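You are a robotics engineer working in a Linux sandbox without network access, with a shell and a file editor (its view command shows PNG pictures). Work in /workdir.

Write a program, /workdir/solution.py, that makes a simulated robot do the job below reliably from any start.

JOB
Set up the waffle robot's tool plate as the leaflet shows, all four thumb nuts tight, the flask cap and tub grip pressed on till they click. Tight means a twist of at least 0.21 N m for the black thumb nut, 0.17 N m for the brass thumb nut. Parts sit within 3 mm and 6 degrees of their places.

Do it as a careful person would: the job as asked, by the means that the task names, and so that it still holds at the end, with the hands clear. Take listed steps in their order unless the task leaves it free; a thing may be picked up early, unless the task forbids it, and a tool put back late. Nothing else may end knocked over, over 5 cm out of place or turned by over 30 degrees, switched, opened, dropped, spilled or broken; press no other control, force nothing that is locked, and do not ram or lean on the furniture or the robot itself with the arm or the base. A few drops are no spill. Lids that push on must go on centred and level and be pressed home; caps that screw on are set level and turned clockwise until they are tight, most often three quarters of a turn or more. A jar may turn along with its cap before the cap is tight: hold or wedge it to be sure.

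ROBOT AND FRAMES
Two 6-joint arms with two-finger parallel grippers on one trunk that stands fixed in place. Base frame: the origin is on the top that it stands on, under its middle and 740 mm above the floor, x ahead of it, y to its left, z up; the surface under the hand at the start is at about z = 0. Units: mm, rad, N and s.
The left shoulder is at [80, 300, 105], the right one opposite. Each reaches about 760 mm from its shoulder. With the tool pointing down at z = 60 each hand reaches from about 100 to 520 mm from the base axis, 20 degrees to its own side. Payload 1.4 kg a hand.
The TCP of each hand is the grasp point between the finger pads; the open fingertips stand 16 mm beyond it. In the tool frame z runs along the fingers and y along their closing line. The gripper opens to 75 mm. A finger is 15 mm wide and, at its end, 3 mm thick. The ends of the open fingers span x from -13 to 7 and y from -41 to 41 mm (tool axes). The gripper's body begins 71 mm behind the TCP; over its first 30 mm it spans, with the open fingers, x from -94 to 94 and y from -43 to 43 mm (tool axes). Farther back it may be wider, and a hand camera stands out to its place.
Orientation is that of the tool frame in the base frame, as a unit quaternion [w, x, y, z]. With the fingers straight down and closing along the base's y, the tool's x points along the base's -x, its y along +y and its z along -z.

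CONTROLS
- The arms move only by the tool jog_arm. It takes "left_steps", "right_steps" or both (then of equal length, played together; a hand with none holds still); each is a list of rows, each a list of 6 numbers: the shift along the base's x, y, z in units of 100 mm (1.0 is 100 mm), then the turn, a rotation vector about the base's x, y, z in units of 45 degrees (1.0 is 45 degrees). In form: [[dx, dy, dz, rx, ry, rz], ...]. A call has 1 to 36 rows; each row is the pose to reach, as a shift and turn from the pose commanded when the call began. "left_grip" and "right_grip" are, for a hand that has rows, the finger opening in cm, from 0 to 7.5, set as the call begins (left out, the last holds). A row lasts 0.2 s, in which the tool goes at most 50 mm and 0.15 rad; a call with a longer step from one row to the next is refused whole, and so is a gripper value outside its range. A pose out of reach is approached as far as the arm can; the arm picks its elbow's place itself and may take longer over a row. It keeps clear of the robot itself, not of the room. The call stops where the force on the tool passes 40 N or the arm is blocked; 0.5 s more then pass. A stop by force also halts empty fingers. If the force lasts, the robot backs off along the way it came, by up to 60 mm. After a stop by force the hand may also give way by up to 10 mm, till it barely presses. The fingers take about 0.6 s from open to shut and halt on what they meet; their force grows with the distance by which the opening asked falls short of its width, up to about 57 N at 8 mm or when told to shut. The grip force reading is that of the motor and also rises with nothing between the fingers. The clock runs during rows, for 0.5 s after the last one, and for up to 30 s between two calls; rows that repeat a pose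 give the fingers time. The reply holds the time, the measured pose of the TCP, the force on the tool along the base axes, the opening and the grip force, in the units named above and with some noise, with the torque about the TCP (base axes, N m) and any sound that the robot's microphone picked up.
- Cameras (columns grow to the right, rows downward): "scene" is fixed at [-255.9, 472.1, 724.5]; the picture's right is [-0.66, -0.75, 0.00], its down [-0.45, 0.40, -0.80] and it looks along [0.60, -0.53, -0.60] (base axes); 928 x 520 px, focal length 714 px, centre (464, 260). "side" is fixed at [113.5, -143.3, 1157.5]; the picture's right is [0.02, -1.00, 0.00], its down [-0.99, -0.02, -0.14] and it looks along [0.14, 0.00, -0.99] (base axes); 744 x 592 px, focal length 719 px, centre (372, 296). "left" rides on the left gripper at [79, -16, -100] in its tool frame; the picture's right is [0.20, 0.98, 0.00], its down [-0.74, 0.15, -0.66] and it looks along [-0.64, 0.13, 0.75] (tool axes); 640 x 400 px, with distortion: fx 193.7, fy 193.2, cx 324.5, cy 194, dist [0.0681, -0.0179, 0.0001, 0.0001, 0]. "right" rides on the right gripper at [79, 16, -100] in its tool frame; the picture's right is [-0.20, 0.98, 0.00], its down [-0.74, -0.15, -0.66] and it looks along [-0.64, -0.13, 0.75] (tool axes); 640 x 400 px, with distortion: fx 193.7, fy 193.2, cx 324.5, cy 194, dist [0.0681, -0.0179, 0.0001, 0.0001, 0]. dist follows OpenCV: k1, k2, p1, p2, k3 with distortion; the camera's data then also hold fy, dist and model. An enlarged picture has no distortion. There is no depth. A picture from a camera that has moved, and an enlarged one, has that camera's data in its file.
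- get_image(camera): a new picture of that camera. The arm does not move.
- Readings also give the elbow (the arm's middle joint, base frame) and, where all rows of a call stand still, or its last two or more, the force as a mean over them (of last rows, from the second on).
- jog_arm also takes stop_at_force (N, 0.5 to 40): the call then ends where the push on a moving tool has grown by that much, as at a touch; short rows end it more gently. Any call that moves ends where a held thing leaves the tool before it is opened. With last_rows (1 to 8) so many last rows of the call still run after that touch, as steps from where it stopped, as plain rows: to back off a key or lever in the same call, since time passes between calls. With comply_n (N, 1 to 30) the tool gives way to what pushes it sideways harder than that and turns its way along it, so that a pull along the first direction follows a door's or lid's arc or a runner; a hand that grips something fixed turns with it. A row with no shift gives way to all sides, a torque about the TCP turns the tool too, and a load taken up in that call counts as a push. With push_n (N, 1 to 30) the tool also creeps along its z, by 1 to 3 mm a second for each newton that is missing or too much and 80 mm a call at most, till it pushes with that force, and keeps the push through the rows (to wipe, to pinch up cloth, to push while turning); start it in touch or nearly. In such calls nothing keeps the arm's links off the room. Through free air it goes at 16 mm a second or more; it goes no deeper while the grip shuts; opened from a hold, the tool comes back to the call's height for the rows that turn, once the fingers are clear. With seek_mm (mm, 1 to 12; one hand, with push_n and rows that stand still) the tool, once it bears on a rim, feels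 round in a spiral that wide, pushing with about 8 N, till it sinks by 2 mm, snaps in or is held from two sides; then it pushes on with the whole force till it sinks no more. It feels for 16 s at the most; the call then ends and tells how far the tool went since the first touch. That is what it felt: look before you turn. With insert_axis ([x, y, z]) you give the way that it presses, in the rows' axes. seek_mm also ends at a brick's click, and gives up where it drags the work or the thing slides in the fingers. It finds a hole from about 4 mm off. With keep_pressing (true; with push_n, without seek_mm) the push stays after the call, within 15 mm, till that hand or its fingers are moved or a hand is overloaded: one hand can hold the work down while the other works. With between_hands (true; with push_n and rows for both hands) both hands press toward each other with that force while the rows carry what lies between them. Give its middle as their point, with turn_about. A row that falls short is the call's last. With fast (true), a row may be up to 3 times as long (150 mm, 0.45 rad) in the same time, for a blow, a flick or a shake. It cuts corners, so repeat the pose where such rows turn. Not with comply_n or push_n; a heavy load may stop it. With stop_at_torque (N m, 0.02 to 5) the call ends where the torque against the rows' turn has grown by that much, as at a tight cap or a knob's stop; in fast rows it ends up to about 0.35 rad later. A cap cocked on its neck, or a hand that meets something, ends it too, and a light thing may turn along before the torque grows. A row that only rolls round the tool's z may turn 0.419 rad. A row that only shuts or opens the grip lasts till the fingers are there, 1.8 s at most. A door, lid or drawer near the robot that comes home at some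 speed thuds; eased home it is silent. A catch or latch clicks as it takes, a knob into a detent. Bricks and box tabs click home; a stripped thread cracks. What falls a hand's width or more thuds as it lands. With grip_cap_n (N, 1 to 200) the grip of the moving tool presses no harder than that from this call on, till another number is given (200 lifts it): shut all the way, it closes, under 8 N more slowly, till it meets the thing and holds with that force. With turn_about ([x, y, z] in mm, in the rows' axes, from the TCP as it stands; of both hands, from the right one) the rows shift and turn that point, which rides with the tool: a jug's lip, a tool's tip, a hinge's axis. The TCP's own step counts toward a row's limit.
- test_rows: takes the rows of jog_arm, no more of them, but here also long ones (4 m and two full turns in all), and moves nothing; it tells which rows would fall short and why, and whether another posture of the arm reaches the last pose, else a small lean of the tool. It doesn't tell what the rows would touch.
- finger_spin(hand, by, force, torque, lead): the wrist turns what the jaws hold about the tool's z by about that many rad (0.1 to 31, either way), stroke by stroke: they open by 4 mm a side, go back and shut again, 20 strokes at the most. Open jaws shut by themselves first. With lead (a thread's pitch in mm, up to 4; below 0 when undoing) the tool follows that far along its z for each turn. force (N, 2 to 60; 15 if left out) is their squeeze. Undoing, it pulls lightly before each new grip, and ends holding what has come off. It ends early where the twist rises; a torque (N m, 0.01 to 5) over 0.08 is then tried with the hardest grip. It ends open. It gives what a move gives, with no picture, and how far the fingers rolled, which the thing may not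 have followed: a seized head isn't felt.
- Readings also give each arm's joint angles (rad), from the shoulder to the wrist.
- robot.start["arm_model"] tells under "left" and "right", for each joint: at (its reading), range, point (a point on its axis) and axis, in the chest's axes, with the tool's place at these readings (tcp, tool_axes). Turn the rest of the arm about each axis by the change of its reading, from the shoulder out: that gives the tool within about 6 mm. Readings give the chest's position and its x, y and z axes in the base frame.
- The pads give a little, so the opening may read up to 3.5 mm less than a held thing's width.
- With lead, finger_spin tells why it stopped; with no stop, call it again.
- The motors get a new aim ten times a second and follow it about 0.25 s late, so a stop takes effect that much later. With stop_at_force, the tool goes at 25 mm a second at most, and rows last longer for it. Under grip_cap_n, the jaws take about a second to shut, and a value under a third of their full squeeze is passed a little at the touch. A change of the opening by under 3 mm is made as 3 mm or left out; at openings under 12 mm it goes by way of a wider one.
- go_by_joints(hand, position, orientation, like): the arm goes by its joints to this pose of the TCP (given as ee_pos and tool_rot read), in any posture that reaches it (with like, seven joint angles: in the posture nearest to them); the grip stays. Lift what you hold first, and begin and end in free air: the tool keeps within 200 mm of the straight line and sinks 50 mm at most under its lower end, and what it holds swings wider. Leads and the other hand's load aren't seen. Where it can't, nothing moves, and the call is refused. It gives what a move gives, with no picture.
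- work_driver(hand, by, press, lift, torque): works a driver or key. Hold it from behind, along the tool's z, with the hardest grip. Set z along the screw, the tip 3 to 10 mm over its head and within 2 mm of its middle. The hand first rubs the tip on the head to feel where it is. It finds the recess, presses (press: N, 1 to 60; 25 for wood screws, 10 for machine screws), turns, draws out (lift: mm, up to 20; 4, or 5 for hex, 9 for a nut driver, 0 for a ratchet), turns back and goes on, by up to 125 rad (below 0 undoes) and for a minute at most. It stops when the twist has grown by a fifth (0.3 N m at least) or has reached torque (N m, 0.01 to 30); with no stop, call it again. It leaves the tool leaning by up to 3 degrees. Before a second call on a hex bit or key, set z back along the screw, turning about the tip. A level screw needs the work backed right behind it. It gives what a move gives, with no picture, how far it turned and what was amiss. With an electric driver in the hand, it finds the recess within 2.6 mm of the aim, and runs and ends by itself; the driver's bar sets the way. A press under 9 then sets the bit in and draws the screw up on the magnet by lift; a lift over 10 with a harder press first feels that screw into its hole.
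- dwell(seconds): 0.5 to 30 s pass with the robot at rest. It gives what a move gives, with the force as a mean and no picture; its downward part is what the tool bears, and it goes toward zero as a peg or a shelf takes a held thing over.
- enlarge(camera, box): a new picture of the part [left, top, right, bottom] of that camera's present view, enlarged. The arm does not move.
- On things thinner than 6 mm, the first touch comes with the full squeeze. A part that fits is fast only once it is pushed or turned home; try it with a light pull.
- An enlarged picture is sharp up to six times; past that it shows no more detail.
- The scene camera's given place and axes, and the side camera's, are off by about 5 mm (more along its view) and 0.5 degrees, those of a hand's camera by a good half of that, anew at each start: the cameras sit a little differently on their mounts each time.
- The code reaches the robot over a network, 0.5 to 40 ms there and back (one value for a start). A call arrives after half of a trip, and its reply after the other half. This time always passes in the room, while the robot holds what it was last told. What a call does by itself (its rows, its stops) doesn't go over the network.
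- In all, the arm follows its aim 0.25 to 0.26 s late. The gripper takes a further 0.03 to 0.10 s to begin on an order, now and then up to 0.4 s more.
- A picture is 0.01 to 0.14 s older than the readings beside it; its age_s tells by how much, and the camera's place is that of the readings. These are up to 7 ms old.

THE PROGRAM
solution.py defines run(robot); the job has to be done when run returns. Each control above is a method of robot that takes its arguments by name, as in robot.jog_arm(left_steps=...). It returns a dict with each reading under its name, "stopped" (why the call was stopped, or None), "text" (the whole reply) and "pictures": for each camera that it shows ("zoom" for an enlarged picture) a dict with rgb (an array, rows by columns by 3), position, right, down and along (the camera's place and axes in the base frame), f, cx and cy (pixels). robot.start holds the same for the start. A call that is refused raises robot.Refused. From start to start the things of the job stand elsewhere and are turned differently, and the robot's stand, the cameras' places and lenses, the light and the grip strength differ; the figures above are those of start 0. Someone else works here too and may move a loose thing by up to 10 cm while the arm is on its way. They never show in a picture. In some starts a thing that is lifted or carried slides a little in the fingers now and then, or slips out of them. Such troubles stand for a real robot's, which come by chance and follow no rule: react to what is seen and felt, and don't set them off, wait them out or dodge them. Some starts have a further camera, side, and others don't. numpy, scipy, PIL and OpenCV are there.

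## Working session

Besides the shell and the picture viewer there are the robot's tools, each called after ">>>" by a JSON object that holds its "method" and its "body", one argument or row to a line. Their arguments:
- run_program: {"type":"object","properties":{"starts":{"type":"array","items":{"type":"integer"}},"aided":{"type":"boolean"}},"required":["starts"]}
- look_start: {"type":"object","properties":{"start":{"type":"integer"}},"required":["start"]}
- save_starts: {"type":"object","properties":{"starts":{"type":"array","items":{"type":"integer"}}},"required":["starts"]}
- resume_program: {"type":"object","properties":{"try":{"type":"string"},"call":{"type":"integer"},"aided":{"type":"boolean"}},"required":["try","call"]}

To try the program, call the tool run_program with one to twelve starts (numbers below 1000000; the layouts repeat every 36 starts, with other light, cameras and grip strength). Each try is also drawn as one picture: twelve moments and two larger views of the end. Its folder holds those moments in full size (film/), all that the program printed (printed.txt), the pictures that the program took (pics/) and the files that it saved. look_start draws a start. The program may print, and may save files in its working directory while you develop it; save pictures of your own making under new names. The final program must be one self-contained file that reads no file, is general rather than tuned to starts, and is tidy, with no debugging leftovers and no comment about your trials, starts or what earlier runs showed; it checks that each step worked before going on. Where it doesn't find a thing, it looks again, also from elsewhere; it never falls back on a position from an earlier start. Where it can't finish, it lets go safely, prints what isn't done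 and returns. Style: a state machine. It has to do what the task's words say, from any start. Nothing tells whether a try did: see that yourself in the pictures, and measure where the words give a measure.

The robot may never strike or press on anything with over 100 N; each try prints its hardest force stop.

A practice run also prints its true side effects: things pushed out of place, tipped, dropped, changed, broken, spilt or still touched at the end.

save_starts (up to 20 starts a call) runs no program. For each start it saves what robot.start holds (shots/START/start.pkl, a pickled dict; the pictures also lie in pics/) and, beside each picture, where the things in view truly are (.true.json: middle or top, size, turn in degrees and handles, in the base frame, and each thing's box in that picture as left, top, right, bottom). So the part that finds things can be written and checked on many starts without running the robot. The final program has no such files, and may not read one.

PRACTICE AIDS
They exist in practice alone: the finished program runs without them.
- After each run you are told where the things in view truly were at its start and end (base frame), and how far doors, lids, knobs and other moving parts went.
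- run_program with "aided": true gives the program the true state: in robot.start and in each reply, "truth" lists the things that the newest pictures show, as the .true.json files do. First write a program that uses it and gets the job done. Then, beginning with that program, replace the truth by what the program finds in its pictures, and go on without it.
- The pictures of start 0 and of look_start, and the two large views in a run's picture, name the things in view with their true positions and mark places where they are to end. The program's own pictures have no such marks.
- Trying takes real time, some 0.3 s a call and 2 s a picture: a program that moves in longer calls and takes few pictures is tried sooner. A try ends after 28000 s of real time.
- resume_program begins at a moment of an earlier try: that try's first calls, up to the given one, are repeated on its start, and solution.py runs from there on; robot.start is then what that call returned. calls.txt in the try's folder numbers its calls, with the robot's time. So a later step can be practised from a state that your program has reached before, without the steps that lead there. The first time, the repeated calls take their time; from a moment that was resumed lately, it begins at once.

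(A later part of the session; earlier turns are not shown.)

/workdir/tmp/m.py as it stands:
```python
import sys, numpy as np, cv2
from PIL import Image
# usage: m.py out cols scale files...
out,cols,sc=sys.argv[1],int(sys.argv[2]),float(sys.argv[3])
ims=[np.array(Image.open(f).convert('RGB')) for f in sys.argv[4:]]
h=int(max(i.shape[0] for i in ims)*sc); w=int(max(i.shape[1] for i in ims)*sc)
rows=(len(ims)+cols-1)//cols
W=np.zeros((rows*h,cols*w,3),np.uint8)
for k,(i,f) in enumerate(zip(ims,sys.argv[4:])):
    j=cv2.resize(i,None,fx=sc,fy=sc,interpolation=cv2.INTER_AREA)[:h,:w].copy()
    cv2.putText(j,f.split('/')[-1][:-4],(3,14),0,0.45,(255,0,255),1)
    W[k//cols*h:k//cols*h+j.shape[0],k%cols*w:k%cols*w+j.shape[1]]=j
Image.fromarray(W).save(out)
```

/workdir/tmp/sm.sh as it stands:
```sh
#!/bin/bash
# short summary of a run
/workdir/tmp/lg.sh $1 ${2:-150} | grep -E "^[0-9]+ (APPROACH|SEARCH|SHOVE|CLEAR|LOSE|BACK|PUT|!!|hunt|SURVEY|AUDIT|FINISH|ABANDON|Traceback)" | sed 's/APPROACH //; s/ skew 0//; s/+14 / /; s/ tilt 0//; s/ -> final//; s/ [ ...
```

>>> {"method": "run_program", "body": {
  "starts": [74,76,84,85,86,87,88,89,90,91]
}}

```text
start 74: the program ran to its end; ended at 1237 s after 881 calls; force stops 0; side effects: none; picture: runs/055_start74/film.png
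truly, at the start (base frame, mm): fork dock middle [291.0, 56.0, 6.0], turned -122.0 degrees; flask holder middle [454.0, 17.0, 18.0], turned 13.0 degrees; tub cradle middle [244.0, -528.0, 8.0], turned -114.0 degrees; fork body middle [216.0, 231.0, 23.0], turned -61.0 degrees; fork skewer middle [593.0, -1.0, 6.0], turned -46.0 degrees; fork skewer middle [86.0, 117.0, 6.0], turned 35.0 degrees; fork clamp middle [473.0, 186.0, 8.0], turned -82.0 degrees; small flask middle [169.0, -667.0, 46.0], turned -151.0 degrees; small batter tub middle [530.0, -637.0, 23.0], turned 66.0 degrees; corded pull block middle [365.0, -678.0, 16.0], turned -131.0 degrees; oil brush middle [428.0, -545.0, 36.0], turned 81.0 degrees; black thumb nut middle [354.0, 148.0, 8.0], turned 5.0 degrees; black thumb nut middle [508.0, -253.0, 8.0], turned 2.0 degrees; black thumb nut middle [446.0, -270.0, 8.0], turned 52.0 degrees; brass thumb nut middle [189.0, -78.0, 8.0], turned -126.0 degrees; flask cap middle [450.0, -85.0, 9.0], turned -159.0 degrees
truly, at the end (base frame, mm): fork dock middle [276.0, -125.0, 18.0], turned -90.0 degrees; flask holder middle [278.0, -215.0, 30.0], turned -90.0 degrees; tub cradle middle [315.0, -300.0, 20.0], turned -90.0 degrees; fork body middle [304.0, -125.0, 38.0], turned 91.0 degrees; fork skewer middle [348.0, -106.0, 32.0], turned -90.0 degrees; fork skewer middle [348.0, -144.0, 32.0], turned -90.0 degrees; fork clamp middle [304.0, -125.0, 43.0], turned 88.0 degrees; small flask middle [305.0, -215.0, 62.0], turned -32.0 degrees; small batter tub middle [342.0, -300.0, 39.0], turned -90.0 degrees; corded pull block middle [260.0, -380.0, 28.0], turned 90.0 degrees; oil brush middle [361.0, -380.0, 52.0], turned 96.0 degrees; black thumb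 nut middle [237.0, -125.0, 30.0], turned -79.0 degrees; black thumb nut middle [237.0, -215.0, 30.0], turned 113.0 degrees; black thumb nut middle [237.0, -300.0, 30.0], turned -79.0 degrees; brass thumb nut middle [304.0, -125.0, 59.0], turned -37.0 degrees; flask cap middle [305.0, -215.0, 105.0], turned 5.0 degrees
The plate is set up.
real 1346 cpu 176 MB 360

start 76: the program ran to its end; ended at 1171 s after 841 calls; force stops 0; side effects: none; picture: runs/055_start76/film.png
truly, at the start (base frame, mm): fork dock middle [141.0, -98.0, 6.0], turned -60.0 degrees; flask holder middle [311.0, 176.0, 18.0], turned -105.0 degrees; tub cradle middle [323.0, -575.0, 8.0], turned 154.0 degrees; fork body middle [107.0, 85.0, 23.0], turned -145.0 degrees; fork skewer middle [557.0, 66.0, 6.0], turned -46.0 degrees; fork skewer middle [460.0, 213.0, 6.0], turned -75.0 degrees; fork clamp middle [291.0, 71.0, 8.0], turned -97.0 degrees; small flask middle [387.0, -720.0, 46.0], turned -158.0 degrees; small batter tub middle [174.0, -575.0, 23.0], turned 28.0 degrees; corded pull block middle [614.0, -548.0, 16.0], turned 67.0 degrees; oil brush middle [455.0, -313.0, 36.0], turned 162.0 degrees; black thumb nut middle [451.0, 41.0, 8.0], turned 82.0 degrees; black thumb nut middle [443.0, -402.0, 8.0], turned -68.0 degrees; black thumb nut middle [513.0, -441.0, 8.0], turned -133.0 degrees; brass thumb nut middle [536.0, -200.0, 8.0], turned 86.0 degrees; flask cap middle [454.0, -136.0, 9.0], turned 67.0 degrees
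truly, at the end (base frame, mm): fork dock middle [276.0, -125.0, 18.0], turned -90.0 degrees; flask holder middle [278.0, -215.0, 30.0], turned -90.0 degrees; tub cradle middle [315.0, -300.0, 20.0], turned -90.0 degrees; fork body middle [304.0, -126.0, 38.0], turned 90.0 degrees; fork skewer middle [348.0, -107.0, 32.0], turned -91.0 degrees; fork skewer middle [347.0, -145.0, 32.0], turned -91.0 degrees; fork clamp middle [303.0, -126.0, 43.0], turned -92.0 degrees; small flask middle [306.0, -214.0, 62.0], turned -113.0 degrees; small batter tub middle [343.0, -300.0, 39.0], turned -90.0 degrees; corded pull block middle [260.0, -380.0, 28.0], turned 90.0 degrees; oil brush middle [359.0, -380.0, 52.0], turned 147.0 degrees; black thumb nut middle [237.0, -215.0, 30.0], turned 53.0 degrees; black thumb nut middle [237.0, -300.0, 30.0], turned -6.0 degrees; black thumb nut middle [237.0, -125.0, 30.0], turned 85.0 degrees; brass thumb nut middle [304.0, -126.0, 59.0], turned 85.0 degrees; flask cap middle [306.0, -214.0, 105.0], turned 82.0 degrees
The plate is set up.
real 1284 cpu 133 MB 365

start 84: the program ran to its end; ended at 1342 s after 938 calls; force stops 0; side effects: none; picture: runs/055_start84/film.png
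truly, at the start (base frame, mm): fork dock middle [217.0, 67.0, 6.0], turned 88.0 degrees; flask holder middle [377.0, 140.0, 18.0], turned -108.0 degrees; tub cradle middle [347.0, -406.0, 8.0], turned -75.0 degrees; fork body middle [570.0, 190.0, 23.0], turned 170.0 degrees; fork skewer middle [145.0, 191.0, 6.0], turned 97.0 degrees; fork skewer middle [198.0, 294.0, 6.0], turned 85.0 degrees; fork clamp middle [390.0, 260.0, 8.0], turned 41.0 degrees; small flask middle [587.0, -517.0, 46.0], turned -11.0 degrees; small batter tub middle [233.0, -530.0, 23.0], turned -103.0 degrees; corded pull block middle [505.0, -564.0, 16.0], turned 91.0 degrees; oil brush middle [441.0, -541.0, 36.0], turned 114.0 degrees; black thumb nut middle [438.0, 3.0, 8.0], turned -170.0 degrees; black thumb nut middle [166.0, -59.0, 8.0], turned 94.0 degrees; black thumb nut middle [522.0, -197.0, 8.0], turned -84.0 degrees; brass thumb nut middle [486.0, -75.0, 8.0], turned -174.0 degrees; flask cap middle [511.0, -335.0, 9.0], turned 148.0 degrees
truly, at the end (base frame, mm): fork dock middle [277.0, -25.0, 18.0], turned -90.0 degrees; flask holder middle [278.0, -115.0, 30.0], turned -90.0 degrees; tub cradle middle [315.0, -200.0, 20.0], turned -90.0 degrees; fork body middle [304.0, -25.0, 38.0], turned 91.0 degrees; fork skewer middle [348.0, -6.0, 32.0], turned -90.0 degrees; fork skewer middle [348.0, -44.0, 32.0], turned -90.0 degrees; fork clamp middle [304.0, -25.0, 43.0], turned 89.0 degrees; small flask middle [307.0, -114.0, 62.0], turned 18.0 degrees; small batter tub middle [342.0, -199.0, 39.0], turned -90.0 degrees; corded pull block middle [260.0, -280.0, 28.0], turned 90.0 degrees; oil brush middle [360.0, -280.0, 52.0], turned 158.0 degrees; black thumb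 nut middle [237.0, -115.0, 30.0], turned -48.0 degrees; black thumb nut middle [237.0, -200.0, 30.0], turned -72.0 degrees; black thumb nut middle [237.0, -25.0, 30.0], turned -79.0 degrees; brass thumb nut middle [304.0, -25.0, 59.0], turned 147.0 degrees; flask cap middle [307.0, -114.0, 105.0], turned -9.0 degrees
The plate is set up.
real 1507 cpu 209 MB 343

start 85: the program ran to its end; ended at 1068 s after 724 calls; force stops 0; side effects: none; picture: runs/055_start85/film.png
truly, at the start (base frame, mm): fork dock middle [278.0, 405.0, 6.0], turned -169.0 degrees; flask holder middle [408.0, 368.0, 18.0], turned -83.0 degrees; tub cradle middle [161.0, -65.0, 8.0], turned -98.0 degrees; fork body middle [335.0, 613.0, 23.0], turned -113.0 degrees; fork skewer middle [452.0, 505.0, 6.0], turned -126.0 degrees; fork skewer middle [315.0, 539.0, 6.0], turned -85.0 degrees; fork clamp middle [142.0, 505.0, 8.0], turned 128.0 degrees; small flask middle [274.0, -308.0, 46.0], turned -77.0 degrees; small batter tub middle [200.0, -205.0, 23.0], turned -56.0 degrees; corded pull block middle [510.0, -251.0, 16.0], turned 2.0 degrees; oil brush middle [313.0, -69.0, 36.0], turned 108.0 degrees; black thumb nut middle [159.0, 271.0, 8.0], turned -43.0 degrees; black thumb nut middle [437.0, 66.0, 8.0], turned -151.0 degrees; black thumb nut middle [445.0, 203.0, 8.0], turned -113.0 degrees; brass thumb nut middle [434.0, 126.0, 8.0], turned -107.0 degrees; flask cap middle [436.0, -25.0, 9.0], turned -11.0 degrees
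truly, at the end (base frame, mm): fork dock middle [277.0, 275.0, 18.0], turned -90.0 degrees; flask holder middle [278.0, 185.0, 30.0], turned -90.0 degrees; tub cradle middle [314.0, 100.0, 20.0], turned -90.0 degrees; fork body middle [304.0, 274.0, 38.0], turned 91.0 degrees; fork skewer middle [348.0, 255.0, 32.0], turned -90.0 degrees; fork skewer middle [348.0, 293.0, 32.0], turned -91.0 degrees; fork clamp middle [304.0, 275.0, 43.0], turned -92.0 degrees; small flask middle [274.0, -308.0, 46.0], turned -77.0 degrees; small batter tub middle [341.0, 101.0, 39.0], turned -90.0 degrees; corded pull block middle [510.0, -251.0, 16.0], turned 2.0 degrees; oil brush middle [313.0, -69.0, 36.0], turned 108.0 degrees; black thumb nut middle [237.0, 100.0, 30.0], turned 98.0 degrees; black thumb nut middle [237.0, 275.0, 30.0], turned 143.0 degrees; black thumb nut middle [237.0, 185.0, 30.0], turned 86.0 degrees; brass thumb nut middle [304.0, 274.0, 59.0], turned 112.0 degrees; flask cap middle [436.0, -25.0, 9.0], turned -11.0 degrees
Not done: right skewer, flask, tub grip, flask cap, oil brush, pull block.
real 1291 cpu 212 MB 327

start 86: the program ran to its end; ended at 1106 s after 758 calls; force stops 0; side effects: none; picture: runs/055_start86/film.png
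truly, at the start (base frame, mm): fork dock middle [277.0, 218.0, 6.0], turned -70.0 degrees; flask holder middle [428.0, 209.0, 18.0], turned -76.0 degrees; tub cradle middle [262.0, -278.0, 8.0], turned -92.0 degrees; fork body middle [213.0, 338.0, 23.0], turned 24.0 degrees; fork skewer middle [490.0, -46.0, 6.0], turned -147.0 degrees; fork skewer middle [566.0, 287.0, 6.0], turned -116.0 degrees; fork clamp middle [136.0, 140.0, 8.0], turned 26.0 degrees; small flask middle [437.0, -170.0, 46.0], turned -60.0 degrees; small batter tub middle [357.0, -500.0, 23.0], turned 104.0 degrees; corded pull block middle [416.0, -340.0, 16.0], turned -141.0 degrees; oil brush middle [577.0, -340.0, 36.0], turned 80.0 degrees; black thumb nut middle [441.0, 132.0, 8.0], turned -178.0 degrees; black thumb nut middle [198.0, 69.0, 8.0], turned -176.0 degrees; black thumb nut middle [443.0, 77.0, 8.0], turned 84.0 degrees; brass thumb nut middle [192.0, -126.0, 8.0], turned 84.0 degrees; flask cap middle [89.0, -92.0, 9.0], turned 40.0 degrees
truly, at the end (base frame, mm): fork dock middle [277.0, 75.0, 18.0], turned -90.0 degrees; flask holder middle [279.0, -15.0, 30.0], turned -90.0 degrees; tub cradle middle [314.0, -100.0, 20.0], turned -90.0 degrees; fork body middle [304.0, 75.0, 38.0], turned 91.0 degrees; fork skewer middle [348.0, 94.0, 32.0], turned -90.0 degrees; fork skewer middle [348.0, 56.0, 32.0], turned -90.0 degrees; fork clamp middle [304.0, 75.0, 43.0], turned 89.0 degrees; small flask middle [308.0, -15.0, 62.0], turned -15.0 degrees; small batter tub middle [341.0, -100.0, 39.0], turned -90.0 degrees; corded pull block middle [260.0, -180.0, 28.0], turned -90.0 degrees; oil brush middle [360.0, -181.0, 52.0], turned 95.0 degrees; black thumb nut middle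 [237.0, 75.0, 30.0], turned -70.0 degrees; black thumb nut middle [237.0, -100.0, 30.0], turned 133.0 degrees; black thumb nut middle [237.0, -15.0, 30.0], turned -119.0 degrees; brass thumb nut middle [304.0, 75.0, 59.0], turned -87.0 degrees; flask cap middle [308.0, -15.0, 105.0], turned -155.0 degrees
The plate is set up.
real 1264 cpu 133 MB 366

start 87: the program ran to its end; ended at 1118 s after 787 calls; force stops 0; side effects: none; picture: runs/055_start87/film.png
truly, at the start (base frame, mm): fork dock middle [163.0, 103.0, 6.0], turned -109.0 degrees; flask holder middle [460.0, 116.0, 18.0], turned -114.0 degrees; tub cradle middle [363.0, -371.0, 8.0], turned -89.0 degrees; fork body middle [137.0, -19.0, 23.0], turned 101.0 degrees; fork skewer middle [515.0, 348.0, 6.0], turned 11.0 degrees; fork skewer middle [209.0, 240.0, 6.0], turned 36.0 degrees; fork clamp middle [508.0, 228.0, 8.0], turned -122.0 degrees; small flask middle [585.0, -463.0, 46.0], turned 170.0 degrees; small batter tub middle [342.0, -577.0, 23.0], turned 11.0 degrees; corded pull block middle [529.0, -366.0, 16.0], turned -172.0 degrees; oil brush middle [456.0, -489.0, 36.0], turned 99.0 degrees; black thumb nut middle [458.0, -99.0, 8.0], turned -23.0 degrees; black thumb nut middle [461.0, -219.0, 8.0], turned -97.0 degrees; black thumb nut middle [535.0, -191.0, 8.0], turned 76.0 degrees; brass thumb nut middle [482.0, -298.0, 8.0], turned -7.0 degrees; flask cap middle [153.0, -199.0, 9.0], turned -46.0 degrees
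truly, at the end (base frame, mm): fork dock middle [276.0, -25.0, 18.0], turned -90.0 degrees; flask holder middle [279.0, -115.0, 30.0], turned -90.0 degrees; tub cradle middle [315.0, -200.0, 20.0], turned -90.0 degrees; fork body middle [304.0, -25.0, 38.0], turned 91.0 degrees; fork skewer middle [348.0, -44.0, 32.0], turned -90.0 degrees; fork skewer middle [348.0, -6.0, 32.0], turned -90.0 degrees; fork clamp middle [304.0, -25.0, 43.0], turned -92.0 degrees; small flask middle [306.0, -114.0, 62.0], turned -144.0 degrees; small batter tub middle [342.0, -200.0, 39.0], turned -90.0 degrees; corded pull block middle [260.0, -280.0, 28.0], turned 91.0 degrees; oil brush middle [360.0, -281.0, 52.0], turned -6.0 degrees; black thumb nut middle [237.0, -115.0, 30.0], turned -46.0 degrees; black thumb nut middle [237.0, -200.0, 30.0], turned -5.0 degrees; black thumb nut middle [237.0, -25.0, 30.0], turned 80.0 degrees; brass thumb nut middle [304.0, -25.0, 59.0], turned -16.0 degrees; flask cap middle [306.0, -114.0, 105.0], turned -121.0 degrees
The plate is set up.
real 1310 cpu 162 MB 343

start 88: the program ran to its end; ended at 1157 s after 809 calls; force stops 0; side effects: none; picture: runs/055_start88/film.png
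truly, at the start (base frame, mm): fork dock middle [295.0, 101.0, 6.0], turned 67.0 degrees; flask holder middle [453.0, 124.0, 18.0], turned -108.0 degrees; tub cradle middle [342.0, -372.0, 8.0], turned -103.0 degrees; fork body middle [568.0, 173.0, 23.0], turned -164.0 degrees; fork skewer middle [330.0, 256.0, 6.0], turned -19.0 degrees; fork skewer middle [127.0, 178.0, 6.0], turned -46.0 degrees; fork clamp middle [162.0, 20.0, 8.0], turned 105.0 degrees; small flask middle [433.0, -542.0, 46.0], turned -59.0 degrees; small batter tub middle [293.0, -582.0, 23.0], turned 133.0 degrees; corded pull block middle [528.0, -359.0, 16.0], turned -21.0 degrees; oil brush middle [557.0, -430.0, 36.0], turned -137.0 degrees; black thumb nut middle [517.0, -246.0, 8.0], turned -95.0 degrees; black thumb nut middle [76.0, 42.0, 8.0], turned -53.0 degrees; black thumb nut middle [504.0, -31.0, 8.0], turned -103.0 degrees; brass thumb nut middle [430.0, -121.0, 8.0], turned 129.0 degrees; flask cap middle [443.0, -289.0, 9.0], turned 108.0 degrees
truly, at the end (base frame, mm): fork dock middle [276.0, -25.0, 18.0], turned -90.0 degrees; flask holder middle [279.0, -115.0, 30.0], turned -90.0 degrees; tub cradle middle [315.0, -200.0, 20.0], turned -90.0 degrees; fork body middle [304.0, -25.0, 38.0], turned 91.0 degrees; fork skewer middle [348.0, -6.0, 32.0], turned -90.0 degrees; fork skewer middle [348.0, -44.0, 32.0], turned -90.0 degrees; fork clamp middle [303.0, -24.0, 43.0], turned 89.0 degrees; small flask middle [307.0, -115.0, 62.0], turned 17.0 degrees; small batter tub middle [342.0, -201.0, 39.0], turned -90.0 degrees; corded pull block middle [260.0, -280.0, 28.0], turned 91.0 degrees; oil brush middle [360.0, -280.0, 52.0], turned -122.0 degrees; black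 thumb nut middle [237.0, -200.0, 30.0], turned 148.0 degrees; black thumb nut middle [237.0, -115.0, 30.0], turned 71.0 degrees; black thumb nut middle [237.0, -25.0, 30.0], turned -118.0 degrees; brass thumb nut middle [304.0, -25.0, 59.0], turned -109.0 degrees; flask cap middle [307.0, -115.0, 105.0], turned -13.0 degrees
The plate is set up.
real 1320 cpu 159 MB 355

start 89: the program ran to its end; ended at 1126 s after 799 calls; force stops 0; side effects: none; picture: runs/055_start89/film.png
truly, at the start (base frame, mm): fork dock middle [168.0, -33.0, 6.0], turned -60.0 degrees; flask holder middle [441.0, -28.0, 18.0], turned -76.0 degrees; tub cradle middle [184.0, -464.0, 8.0], turned -128.0 degrees; fork body middle [219.0, 134.0, 23.0], turned -13.0 degrees; fork skewer middle [319.0, 68.0, 6.0], turned -87.0 degrees; fork skewer middle [508.0, 91.0, 6.0], turned -101.0 degrees; fork clamp middle [291.0, 205.0, 8.0], turned -99.0 degrees; small flask middle [378.0, -612.0, 46.0], turned 19.0 degrees; small batter tub middle [253.0, -647.0, 23.0], turned -137.0 degrees; corded pull block middle [516.0, -652.0, 16.0], turned 138.0 degrees; oil brush middle [389.0, -441.0, 36.0], turned 115.0 degrees; black thumb nut middle [459.0, -162.0, 8.0], turned -140.0 degrees; black thumb nut middle [164.0, -174.0, 8.0], turned -19.0 degrees; black thumb nut middle [168.0, -313.0, 8.0], turned -115.0 degrees; brass thumb nut middle [548.0, 6.0, 8.0], turned -9.0 degrees; flask cap middle [453.0, -511.0, 9.0], turned -174.0 degrees
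truly, at the end (base frame, mm): fork dock middle [276.0, -125.0, 18.0], turned -90.0 degrees; flask holder middle [279.0, -215.0, 30.0], turned -90.0 degrees; tub cradle middle [314.0, -300.0, 20.0], turned -90.0 degrees; fork body middle [304.0, -125.0, 38.0], turned -88.0 degrees; fork skewer middle [348.0, -106.0, 32.0], turned -90.0 degrees; fork skewer middle [348.0, -144.0, 32.0], turned -90.0 degrees; fork clamp middle [304.0, -125.0, 43.0], turned -91.0 degrees; small flask middle [307.0, -216.0, 62.0], turned 109.0 degrees; small batter tub middle [342.0, -300.0, 39.0], turned -90.0 degrees; corded pull block middle [260.0, -380.0, 28.0], turned 90.0 degrees; oil brush middle [359.0, -380.0, 52.0], turned -81.0 degrees; black thumb nut middle [237.0, -125.0, 30.0], turned 47.0 degrees; black thumb nut middle [237.0, -215.0, 30.0], turned -32.0 degrees; black thumb nut middle [237.0, -300.0, 30.0], turned -156.0 degrees; brass thumb nut middle [304.0, -125.0, 59.0], turned -104.0 degrees; flask cap middle [307.0, -216.0, 105.0], turned -115.0 degrees
The plate is set up.
real 1266 cpu 143 MB 339

start 90: the program ran to its end; ended at 960 s after 628 calls; force stops 14, the hardest at 59 N; side effects: none; picture: runs/055_start90/film.png
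truly, at the start (base frame, mm): fork dock middle [205.0, 194.0, 6.0], turned -106.0 degrees; flask holder middle [545.0, 223.0, 18.0], turned -84.0 degrees; tub cradle middle [324.0, -294.0, 8.0], turned -100.0 degrees; fork body middle [102.0, 50.0, 23.0], turned 157.0 degrees; fork skewer middle [393.0, 319.0, 6.0], turned 138.0 degrees; fork skewer middle [198.0, 330.0, 6.0], turned 22.0 degrees; fork clamp middle [480.0, 429.0, 8.0], turned -172.0 degrees; small flask middle [480.0, -494.0, 46.0], turned -22.0 degrees; small batter tub middle [276.0, -458.0, 23.0], turned 48.0 degrees; corded pull block middle [464.0, -407.0, 16.0], turned -22.0 degrees; oil brush middle [192.0, -221.0, 36.0], turned -25.0 degrees; black thumb nut middle [329.0, 168.0, 8.0], turned 86.0 degrees; black thumb nut middle [493.0, -33.0, 8.0], turned 52.0 degrees; black thumb nut middle [149.0, -75.0, 8.0], turned -117.0 degrees; brass thumb nut middle [502.0, -181.0, 8.0], turned -178.0 degrees; flask cap middle [470.0, 55.0, 9.0], turned -27.0 degrees
truly, at the end (base frame, mm): fork dock middle [276.0, 75.0, 18.0], turned -90.0 degrees; flask holder middle [278.0, -15.0, 30.0], turned -90.0 degrees; tub cradle middle [315.0, -100.0, 20.0], turned -90.0 degrees; fork body middle [304.0, 75.0, 38.0], turned 91.0 degrees; fork skewer middle [348.0, 56.0, 32.0], turned -90.0 degrees; fork skewer middle [348.0, 94.0, 32.0], turned -90.0 degrees; fork clamp middle [304.0, 75.0, 43.0], turned -92.0 degrees; small flask middle [480.0, -494.0, 46.0], turned -22.0 degrees; small batter tub middle [170.0, 21.0, 41.0], turned -114.0 degrees; corded pull block middle [464.0, -407.0, 16.0], turned -22.0 degrees; oil brush middle [192.0, -221.0, 36.0], turned -25.0 degrees; black thumb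 nut middle [237.0, -15.0, 30.0], turned 16.0 degrees; black thumb nut middle [237.0, 75.0, 30.0], turned 69.0 degrees; black thumb nut middle [237.0, -100.0, 30.0], turned -162.0 degrees; brass thumb nut middle [304.0, 75.0, 59.0], turned 165.0 degrees; flask cap middle [470.0, 55.0, 9.0], turned -27.0 degrees
Not done: batter tub, flask, tub grip, flask cap, oil brush, pull block.
real 1060 cpu 110 MB 279

start 91: the program ran to its end; ended at 2798 s after 1946 calls; force stops 0; side effects: none; picture: runs/055_start91/film.png
truly, at the start (base frame, mm): fork dock middle [259.0, 473.0, 6.0], turned 70.0 degrees; flask holder middle [478.0, 517.0, 18.0], turned -157.0 degrees; tub cradle middle [190.0, 43.0, 8.0], turned 79.0 degrees; fork body middle [372.0, 638.0, 23.0], turned 64.0 degrees; fork skewer middle [240.0, 681.0, 6.0], turned -76.0 degrees; fork skewer middle [385.0, 742.0, 6.0], turned -61.0 degrees; fork clamp middle [49.0, 495.0, 8.0], turned -143.0 degrees; small flask middle [619.0, -69.0, 46.0], turned 131.0 degrees; small batter tub middle [320.0, -178.0, 23.0], turned -36.0 degrees; corded pull block middle [441.0, 37.0, 16.0], turned 4.0 degrees; oil brush middle [430.0, 137.0, 36.0], turned 137.0 degrees; black thumb nut middle [430.0, 403.0, 8.0], turned 168.0 degrees; black thumb nut middle [521.0, 158.0, 8.0], turned 172.0 degrees; black thumb nut middle [502.0, 323.0, 8.0], turned -106.0 degrees; brass thumb nut middle [137.0, 319.0, 8.0], turned -2.0 degrees; flask cap middle [492.0, 243.0, 9.0], turned -94.0 degrees
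truly, at the end (base frame, mm): fork dock middle [276.0, 375.0, 18.0], turned -90.0 degrees; flask holder middle [278.0, 285.0, 30.0], turned -90.0 degrees; tub cradle middle [315.0, 200.0, 20.0], turned -90.0 degrees; fork body middle [304.0, 374.0, 38.0], turned -89.0 degrees; fork skewer middle [348.0, 393.0, 32.0], turned -90.0 degrees; fork skewer middle [347.0, 355.0, 32.0], turned -90.0 degrees; fork clamp middle [304.0, 374.0, 43.0], turned -91.0 degrees; small flask middle [619.0, -69.0, 46.0], turned 131.0 degrees; small batter tub middle [343.0, 200.0, 39.0], turned -90.0 degrees; corded pull block middle [441.0, 37.0, 16.0], turned 4.0 degrees; oil brush middle [430.0, 137.0, 36.0], turned 137.0 degrees; black thumb nut middle [237.0, 200.0, 30.0], turned 136.0 degrees; black thumb nut middle [237.0, 375.0, 30.0], turned 74.0 degrees; black thumb nut middle [237.0, 285.0, 30.0], turned -29.0 degrees; brass thumb nut middle [304.0, 374.0, 59.0], turned 23.0 degrees; flask cap middle [492.0, 243.0, 9.0], turned -94.0 degrees
Not done: left skewer, right skewer, flask, tub grip, flask cap, oil brush, pull block.
real 3327 cpu 980 MB 304
```

```bash
cd /workdir; cat tmp/lg.sh; tmp/sm.sh 055_start85 | tail -22; echo; tmp/sm.sh 055_start91 | sed -n 12,40p; echo; tmp/sm.sh 055_start90 | tail -42
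```

```text
#!/bin/bash
cat /workdir/runs/$1*/log.txt | cut -c1-${2:-250} | sed 's/jog_ar //' | paste -sd' ' | sed 's/\[[0-9]*|[0-9]*s\] *at/ at/g; s/\[\([0-9]*\)|[0-9]*s\] */\n\1 /g'
667 hunt skewer -> [321.6 257.4 23.6][-7 9 -90] 0.85 47 True 16s 
667 CLEAR_WAY  
667 SHOVE  
667 SEARCH  
674 hunt skewer -> [311.7 256.2 29.3][-16 -4 -89] 0.92 21 False 10s 
681 hunt skewer -> [320.6 258.4 9.9][5 1 -90] 0.87 46 True 12s 
681 CLEAR_WAY  
681 SHOVE  
681 SEARCH  
688 hunt skewer -> [318.5 257.7 13.0][3 9 -90] 0.81 22 False 7s 
695 hunt skewer -> [320.7 258.1 9.4][2 -1 -90] 0.87 42 True 8s 
695 CLEAR_WAY  
695 SHOVE  
695 SEARCH  
702 hunt skewer -> [321.4 256.9 6.6][-5 -9 -90] 0.90 24 False 5s 
709 hunt skewer -> [320.8 257.1 20.5][-4 6 -90] 0.86 48 True 10s 
709 CLEAR_WAY  
709 SHOVE  
709 SEARCH  
716 hunt skewer -> [310.8 256.9 31.9][-16 13 -89] 0.90 20 False 4s 
723 hunt skewer -> [320.6 256.1 20.9][-12 6 -89] 0.86 48 True 8s 
723 FINISH cradle [-0.1 0.1 -0.2] 0.2 holder [-0.2 -0.2 -0.1] 0.2 dock [0.1 -0.2 -0.3] 0.1 nut [-0.0

551 SURVEY  
557 hunt clamp -> [103.7 372.1 29.1][26 92 -16] 0.84 43 False 164s 
710 SEARCH  
717 hunt clamp -> [23.1 223.0 30.6][-15 87 -14] 0.66 26 False 17s 
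728 hunt clamp -> [97.0 348.6 19.8][61 -64 -70] 0.86 28 False 15s 
735 hunt clamp -> [48.3 491.6 1.3][-0 1 38] 0.98 52 False 8s 
740 hunt clamp -> [48.3 491.7 1.0][-0 1 38] 0.91 94 True 13s 
742 clamp left w36 at [49 493 0] 
779 clamp left w36 at [303 372 36] -> [154 87 0] 
800 skewer left w36 at [301 391 27] 
883 skewer left w12 tilt -5 at [307 390 27] 
911 skewer left w12 tilt -9 at [304 352 26] 
938 clamp left w36 at [153 88 0] 
962 SEARCH  
970 hunt brass -> [135.7 315.8 -0.0][-0 0 0] 0.93 43 False 2s 
977 hunt brass -> [135.8 315.6 0.2][-0 0 12] 0.95 82 True 3s 
977 CLEAR_WAY  
977 SHOVE  
988 SEARCH  
995 hunt brass -> [133.4 377.6 0.5][-0 0 12] 0.95 45 False 2s 
1000 hunt brass -> [133.4 378.5 -0.1][-0 0 12] 0.95 45 False 2s 
1007 hunt brass -> [133.4 378.5 -0.1][-0 0 12] 0.95 45 False 3s 
1016 hunt brass -> [133.4 377.9 0.3][-1 0 -0] 0.94 80 True 5s 
1018 brass left w24 tilt -30 at [133 378 0] 
1173 tub right w50 at [318 -183 0] -> [162 25 0] 
1195 tub left w50 at [162 25 0] 
1302 SEARCH  
1309 hunt skewer -> None 3s 
1316 hunt skewer -> [310.6 354.8 15.4][3 10 -90] 0.96 49 True 4s 

600 PUT_BACK  
601 !! Blocked 
601 BACK_OFF  
602 PUT_BACK  
603 !! Blocked 
603 BACK_OFF  
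604 PUT_BACK  
605 !! Blocked 
605 BACK_OFF  
606 PUT_BACK  
607 !! Blocked 
607 BACK_OFF  
608 PUT_BACK  
609 !! Blocked 
609 BACK_OFF  
610 PUT_BACK  
611 !! Blocked 
611 BACK_OFF  
612 PUT_BACK  
613 !! Blocked 
613 BACK_OFF  
614 PUT_BACK  
615 !! Blocked 
615 BACK_OFF  
616 PUT_BACK  
617 !! Blocked 
617 BACK_OFF  
618 PUT_BACK  
619 !! Blocked 
619 BACK_OFF  
620 PUT_BACK  
621 !! Blocked 
621 BACK_OFF  
622 PUT_BACK  
623 !! Blocked 
623 BACK_OFF  
624 PUT_BACK  
625 !! Blocked 
625 BACK_OFF  
626 PUT_BACK  
627 !! Blocked 
627 ABANDON  
```

```bash
cd /workdir; tmp/lg.sh 055_start90 230 | awk '$1>=555 && $1<=606' | head -90
```

```text
555 l 1 [-0.1 0.3 0.5]  -> [304.9 76.9 72.5] F [-4 4 -0] M [-0.08 0.04 -0.05] gap 22.6 52.8   t845  at [-0.7 -0.4 0.1] 
556 l 1 [0.2 0.2 -0.0]  -> [305.5 77.6 72.7] F [3 -3 2] M [0.00 0.10 -0.05] gap 22.6 53.0   t846  at [-0.2 0.3 0.3] 
557 l 1 [0.0 0.0 -0.0]  -> [305.7 77.3 72.7] F [3 -2 0] M [-0.08 0.04 -0.16] gap 22.6 52.8   t847  at [-0.0 0.0 0.4] 
558 l 1 [0.0 0.0 0.0] {'left_grip': 3.6} -> [305.7 77.8 72.2] F [3 -1 1] M [0.00 0.06 -0.04] gap 35.6 0.1   t848 
559 l 4 [-0.8 1.5 28.7]  -> [305.8 78.8 100.7] F [-1 0 -2] M [-0.03 -0.02 0.02] gap 35.6 0.1   t849  at [-0.1 0.7 0.5] 
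560 view 151 left clamp 0.84 brass 0.94 dock 0.96 body 0.91 skewer 0.99 
560 CHECK [-0.4 -0.4 -0.3] 0.7 
560 CHOOSE batter tub try 0 missing [] 
561 l 21 [-109.6 459.5 203.6]  -> [196.0 538.6 304.6] F [-1 -2 -4] M [0.08 0.00 0.00] gap 35.6 0.1   t855  at [-1.5 0.4 0.7] 
563 APPROACH tub right w50+14 tilt 0 skew 0 at [271 -459 0] -> [134 -5 0] 
564 r 10 [38.4 108.1 -182.8]  -> [238.2 -430.6 120.7] F [1 -1 2] M [-0.01 0.02 0.01] gap 28.8 0.1   t858  at [-0.3 -0.4 -1.8] 
565 r 1 [0.0 0.0 0.0] {'right_grip': 6.4} -> [238.5 -430.5 120.6] F [-1 -0 1] M [-0.01 0.03 0.01] gap 63.8 0.0   t859 
566 view 152 right pull 0.80 stand 1.00 tub 0.83 
567 r 4 [-0.5 1.9 -49.8]  -> [237.7 -428.3 73.0] F [2 -0 1] M [0.02 0.03 0.00] gap 63.8 0.1   t861  at [-0.2 0.2 2.1] 
568 view 153 right tub 0.79 
569 r 3 [-0.9 -0.7 -30.9]  -> [236.8 -428.5 41.3] F [1 0 1] M [0.05 0.01 -0.03] gap 63.8 0.1   t862  at [-0.3 0.6 -0.4] 
570 view 154 right tub 0.80 
570 GRASP  
571 r 1 [0.0 -0.9 -5.6]  -> [237.1 -428.8 35.3] F [3 -1 1] M [0.06 0.02 -0.05] gap 63.8 0.0   t863  at [0.0 0.6 -0.5] 
572 r 1 [0.1 -0.1 -3.7]  -> [237.1 -429.5 31.1] F [-3 3 -0] M [0.01 0.04 0.03] gap 63.8 0.0   t864  at [0.1 -0.1 -0.7] 
573 r 1 [0.0 0.0 0.0] {'grip_cap_n': 200.0, 'right_grip': 0.0} -> [237.3 -429.6 31.1] F [1 -0 0] M [-0.08 -0.01 0.02] gap 49.6 53.2   t866 
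574 r 1 [0.5 -0.2 8.9]  -> [238.1 -430.2 39.3] F [-0 0 -4] M [0.00 0.01 -0.01] gap 49.6 52.9   t866  at [0.7 -0.6 0.2] 
575 view 155 right tub 0.78 
575 held err [138.3 -454.0 8.4][-0.6 -0.2 161.8] slide [-0.0 0.3 -1.2][-0.4 -0.5 0.1] 
575 CARRY  
576 r 19 [71.8 204.0 73.2]  -> [309.0 -226.9 114.1] F [2 0 -0] M [-0.08 0.02 -0.08] gap 49.6 52.7   t872 
577 r 19 [-131.4 210.9 -67.2]  -> [179.0 -17.6 46.9] F [-0 1 2] M [-0.06 -0.02 -0.02] gap 49.6 53.0   t876  at [1.8 -2.8 0.0] 
578 view 156 right nut 0.91 plate 1.00 nut 0.80 dock 0.83 tub 0.78 
578 held err [3.4 -2.1 10.5][-1.1 -2.7 -0.1] slide [2.1 0.5 1.4][-0.5 2.9 -0.1] 
578 SET_DOWN  
579 r 2 [-1.3 1.5 -8.8]  -> [177.3 -14.7 38.4] F [-0 -0 2] M [-0.07 -0.04 -0.04] gap 49.6 53.1   t877  at [0.1 1.2 0.3] 
580 r 3 [-0.2 -0.5 -3.7]  -> [176.4 -14.7 35.4] F [2 3 5] M [0.02 0.56 -0.01] gap 49.6 53.4   t879  at [-0.6 1.1 1.8] 
580 RELEASE [-0.8 1.0 1.5][0.1 0.2 0.3] 
581 r 1 [0.0 0.0 0.0] {'right_grip': 5.5} -> [176.7 -15.3 33.2] F [-0 4 1] M [-0.02 0.01 -0.01] gap 54.6 0.0   t880 
582 r 4 [-0.1 0.1 28.4]  -> [177.2 -15.0 61.3] F [0 -0 -3] M [0.02 -0.05 0.02] gap 54.6 0.1   t881  at [0.2 0.5 0.2] 
583 view 157 right nut 0.93 plate 1.00 dock 0.93 tub 0.79 
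583 CHOOSE batter tub try 1 missing [] 
585 APPROACH tub right w50+14 tilt 0 skew 0 at [134 -4 0] -> final 
586 r 36 [-34.5 10.3 63.7]  -> [142.3 -4.7 126.2] F [2 3 2] M [-0.03 0.01 -0.01] gap 54.6 0.1   t890  at [-0.2 0.0 1.0] 
587 r 1 [0.0 0.0 0.0] {'right_grip': 6.4} -> [142.7 -4.6 126.3] F [-0 0 0] M [-0.02 -0.04 -0.03] gap 63.6 0.1   t891 
588 view 158 right dock 0.80 plate 0.88 nut 0.79 nut 0.91 body 0.86 clamp 0.89 brass 0.81 holder 0.98 nut 0.98 cradle 0.90 tub 0.77 
589 r 4 [-0.6 -0.6 -54.0]  -> [142.6 -4.6 73.2] F [-1 1 2] M [0.00 -0.01 -0.04] gap 63.6 0.0   t893  at [0.6 0.3 -0.5] 
590 view 159 right tub 0.69 dock 0.80 nut 0.66 plate 0.88 holder 0.99 nut 0.98 
591 r 2 [0.1 -0.8 -26.7]  -> [142.5 -5.6 47.2] F [-0 -1 2] M [-0.07 0.00 -0.02] gap 63.6 0.1   t895  at [-0.1 -0.4 0.8] 
592 view 160 right tub 0.71 dock 0.80 nut 0.74 plate 0.89 nut 0.88 holder 0.98 
592 GRASP  
593 r 1 [-0.4 0.6 -6.6]  -> [142.3 -5.5 39.8] F [-1 1 2] M [-0.07 -0.02 -0.02] gap 63.6 0.1   t896  at [-0.2 -0.5 -0.5] 
594 r 1 [0.3 0.0 -3.8]  -> [142.0 -4.8 36.6] F [-0 0 2] M [-0.02 -0.01 -0.04] gap 63.6 0.1   t897  at [-0.4 0.2 0.2] 
595 r 1 [0.0 0.0 0.0] {'grip_cap_n': 200.0, 'right_grip': 0.0} -> [141.9 -4.9 36.4] F [2 1 3] M [-0.10 -0.01 -0.01] gap 49.4 53.1   t898 
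596 r 1 [-0.3 0.1 9.9]  -> [141.3 -5.9 43.7] F [1 0 -4] M [0.06 0.03 -0.07] gap 49.4 52.5   t899  at [-0.7 -0.9 -0.7] 
597 view 161 right dock 0.84 nut 0.80 plate 0.95 nut 0.89 tub 0.63 
597 held err [-207.4 95.4 -8.5][-0.5 -0.9 -23.4] slide [-0.3 0.0 0.3][-0.0 -1.3 -0.2] 
597 CARRY  
598 r 17 [214.1 -91.6 27.3]  -> [338.4 -90.9 86.5] F [2 -1 20] M [0.34 0.81 -0.11] gap 49.4 52.9   t904  at [-15.7 7.3 12.7] 
599 view 162 right plate 0.63 holder 0.94 cap 0.95 dock 0.82 skewer 0.66 nut 0.74 body 0.35 pull 1.00 cradle 1.00 tub 0.04 
599 held err [-17.5 10.5 40.6][4.1 4.6 -1.1] slide [-0.3 0.0 0.3][-0.0 -1.3 -0.2] 
600 view 163 right plate 0.61 holder 0.95 pull 0.75 dock 0.92 cap 0.96 stand 0.92 clamp 0.94 skewer 0.63 body 0.79 nut 0.77 cradle 1.00 tub 0.16 
600 held err [-13.6 10.0 37.9][3.8 3.8 -1.1] slide [-0.3 0.0 0.3][-0.0 -1.3 -0.2] 
600 PUT_BACK  
601 r 16 [-198.0 95.0 -31.1]  -> [170.8 -36.7 64.2] F [-1 -5 14] M [0.28 -0.11 -0.01] gap 49.2 52.9 stopped in row 16 (right hand): the force on the tool passed its limit at 54 N (the readin stops so far: 1, the  at [29.0 -32.5 11.9] 
601 !! Blocked 
601 BACK_OFF  
602 r 4 [15.9 3.7 22.1]  -> [181.4 -31.0 80.2] F [1 -0 -3] M [0.06 0.08 0.00] gap 49.2 53.3  stops so far: 1, the hardest at 54 N t911  at [10.2 5.8 -13.9] 
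602 PUT_BACK  
603 r 8 [-31.0 31.9 -46.2]  -> [151.5 -4.7 54.3] F [0 -2 15] M [-0.54 -0.23 0.07] gap 49.2 52.9 stopped in row 8 (right hand): the force on the tool passed its limit at 42 N (the reading stops so far: 2, the har  at [9.7 -0.5 2.0] 
603 !! Blocked 
603 BACK_OFF  
604 r 4 [15.3 3.7 20.6]  -> [164.6 -2.5 68.1] F [0 0 -3] M [0.06 0.08 -0.02] gap 49.2 53.2  stops so far: 2, the hardest at 54 N t915  at [12.8 2.3 -16.1] 
604 PUT_BACK  
605 r 7 [-11.0 -0.0 -34.8]  -> [162.5 -2.2 62.4] F [0 -0 5] M [0.01 -0.31 0.04] gap 49.2 52.9 stopped in row 7 (right hand): the force on the tool passed its limit at 59 N (the reading stops so far: 3, the harde  at [20.7 2.0 10.1] 
605 !! Blocked 
605 BACK_OFF  
606 r 4 [15.5 4.0 21.8]  -> [170.1 -0.8 82.4] F [-1 -0 -3] M [0.11 0.10 0.02] gap 49.2 53.7  stops so far: 3, the hardest at 59 N t919  at [7.3 1.5 -9.9] 
606 PUT_BACK  
```

```bash
cd /workdir; tmp/lg.sh 055_start85 200 | grep -vE "^[0-9]+ +(r|l) [0-9]" | awk '$1>=500 && $1<=665' | grep -E "view|CHOOSE|CHECK|SEARCH|APPROACH|gated" | cut -c1-190| head -70
```

```text
501 view 138 left plate 0.76 clamp 0.95 
503 view 139 left clamp 0.99 
505 view 140 left clamp 0.99 
510 view 141 left clamp 0.98 
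512 view 142 left dock 0.91 body 0.97 plate 0.89 nut 0.88 skewer 0.97 holder 0.98 nut 0.95 skewer 0.93 clamp 0.92 
514 view 143 left dock 0.91 body 0.92 nut 0.86 skewer 0.96 plate 0.87 holder 0.96 nut 0.94 skewer 0.89 clamp 0.95 
522 view 144 left dock 0.96 body 0.94 nut 0.87 skewer 0.96 skewer 0.99 plate 0.68 holder 0.99 clamp 0.99 
522 CHECK [-0.4 0.0 -0.2] 0.2 
522 CHOOSE brass nut try 0 missing [] 
524 APPROACH brass left w24+14 tilt 0 skew 0 at [442 128 0] -> final 
527 view 145 left cradle 0.99 plate 1.00 brass 0.96 
529 view 146 left brass 0.95 cradle 1.00 
531 view 147 left brass 0.93 cradle 1.00 
537 view 148 left brass 0.95 
539 view 149 left clamp 0.87 holder 1.00 dock 0.98 body 0.99 skewer 0.98 brass 0.90 
541 view 150 left clamp 0.97 dock 0.97 holder 1.00 body 0.98 skewer 0.97 brass 0.88 
543 view 151 left dock 0.98 clamp 0.90 body 0.89 skewer 0.97 holder 0.99 brass 0.90 
545 view 152 left clamp 0.94 dock 0.98 skewer 0.93 body 0.91 holder 1.00 brass 0.90 
549 view 153 left clamp 0.84 dock 0.99 skewer 0.97 body 0.91 brass 0.91 
549 CHOOSE brass nut try 1 missing [] 
552 view 154 left brass 0.92 dock 0.97 clamp 0.96 body 0.87 plate 0.84 nut 0.73 
556 view 155 left clamp 0.99 dock 0.87 body 0.82 brass 0.95 
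559 view 156 left clamp 0.99 dock 0.92 body 0.85 brass 0.93 
562 view 157 left clamp 0.96 dock 0.85 body 0.83 brass 0.93 
565 view 158 left clamp 0.99 dock 0.92 body 0.89 brass 0.94 
568 view 159 left clamp 0.99 dock 0.89 body 0.89 brass 0.93 
571 view 160 left clamp 0.98 dock 0.87 body 0.88 brass 0.94 
574 view 161 left clamp 0.98 dock 0.83 body 0.83 brass 0.93 
577 view 162 left clamp 0.99 dock 0.86 body 0.79 brass 0.93 
580 view 163 left clamp 0.99 dock 0.85 body 0.86 brass 0.92 
583 view 164 left clamp 0.97 dock 0.84 body 0.80 brass 0.90 
601 view 165 left dock 0.97 brass 0.91 clamp 1.00 body 0.95 
601 CHECK [1.1 0.2 -1.0] 1.4 
601 CHOOSE batter tub try 0 missing [] 
606 APPROACH tub right w50+14 tilt 0 skew 0 at [208 -205 0] -> [134 -5 0] 
609 view 166 right plate 0.92 flask 0.94 tub 0.81 
611 view 167 right tub 0.84 flask 1.00 
613 view 168 right tub 0.85 flask 1.00 
618 view 169 right flask 1.00 tub 0.86 
620 view 170 right plate 0.90 tub 0.87 
625 view 171 right plate 0.99 tub 0.82 
625 CHOOSE batter tub try 1 missing [] 
628 APPROACH tub left w50+14 tilt 0 skew 0 at [133 -7 0] -> final 
631 view 172 left plate 0.92 cradle 0.97 holder 0.97 nut 0.92 nut 0.92 tub 0.76 
633 view 173 left tub 0.76 plate 0.95 nut 0.86 cradle 0.99 
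635 view 174 left tub 0.71 plate 0.95 nut 0.82 cradle 0.98 holder 0.98 
640 view 175 left nut 0.86 plate 0.99 cradle 0.98 holder 0.98 nut 0.87 tub 0.72 
642 view 176 left holder 0.98 plate 0.90 grip 0.73 cap 0.97 clamp 0.86 dock 0.78 cradle 0.95 skewer 0.67 body 0.77 skewer 0.97 nut 0.86 tub 0.68 
644 view 177 left holder 0.99 plate 0.89 grip 0.71 cradle 0.97 skewer 0.80 cap 0.98 skewer 0.97 clamp 0.89 dock 0.94 body 0.82 tub 0.68 
646 view 178 left holder 0.98 plate 0.91 grip 0.71 cradle 0.94 skewer 0.71 cap 0.95 skewer 0.97 clamp 0.90 dock 0.97 body 0.85 tub 0.72 
648 view 179 left holder 0.97 plate 0.89 grip 0.72 cradle 0.93 skewer 0.76 cap 0.95 skewer 0.97 clamp 0.88 dock 0.97 body 0.89 tub 0.74 
653 view 180 left holder 0.99 plate 0.89 cradle 0.84 cap 0.96 skewer 0.66 grip 0.92 skewer 0.96 dock 0.71 body 0.74 clamp 0.95 tub 0.79 
653 CHECK [-0.9 1.2 0.8] 1.5 
653 CHOOSE flask try 0 missing [] 
653 SEARCH  
660 view 181 left tub 0.72 holder 0.99 plate 0.87 dock 0.87 grip 0.83 clamp 0.90 cradle 0.97 brass 0.96 cap 0.96 body 0.79 skewer 0.96 
```

```bash
cd /workdir; python3 tmp/m.py tmp/a.png 3 0.8 runs/055_start90/v157.jpg runs/055_start90/v158.jpg runs/055_start90/v160.jpg runs/055_start90/v161.jpg runs/055_start90/v162.jpg runs/055_start90/v163.jpg; ls runs/055_start90/*.pkl | tail -22; grep -n "^59[678]" runs/055_start90/calls.txt | cut -c1-300
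```

```text
runs/055_start90/s0605_back_off.pkl
runs/055_start90/s0606_put_back.pkl
runs/055_start90/s0607_back_off.pkl
runs/055_start90/s0608_put_back.pkl
runs/055_start90/s0609_back_off.pkl
runs/055_start90/s0610_put_back.pkl
runs/055_start90/s0611_back_off.pkl
runs/055_start90/s0612_put_back.pkl
runs/055_start90/s0613_back_off.pkl
runs/055_start90/s0614_put_back.pkl
runs/055_start90/s0615_back_off.pkl
runs/055_start90/s0616_put_back.pkl
runs/055_start90/s0617_back_off.pkl
runs/055_start90/s0618_put_back.pkl
runs/055_start90/s0619_back_off.pkl
runs/055_start90/s0620_put_back.pkl
runs/055_start90/s0621_back_off.pkl
runs/055_start90/s0622_put_back.pkl
runs/055_start90/s0623_back_off.pkl
runs/055_start90/s0624_put_back.pkl
runs/055_start90/s0625_back_off.pkl
runs/055_start90/s0626_put_back.pkl
596:596 899.6 s jog_arm
597:597 899.6 s enlarge
598:598 904.4 s jog_arm
```

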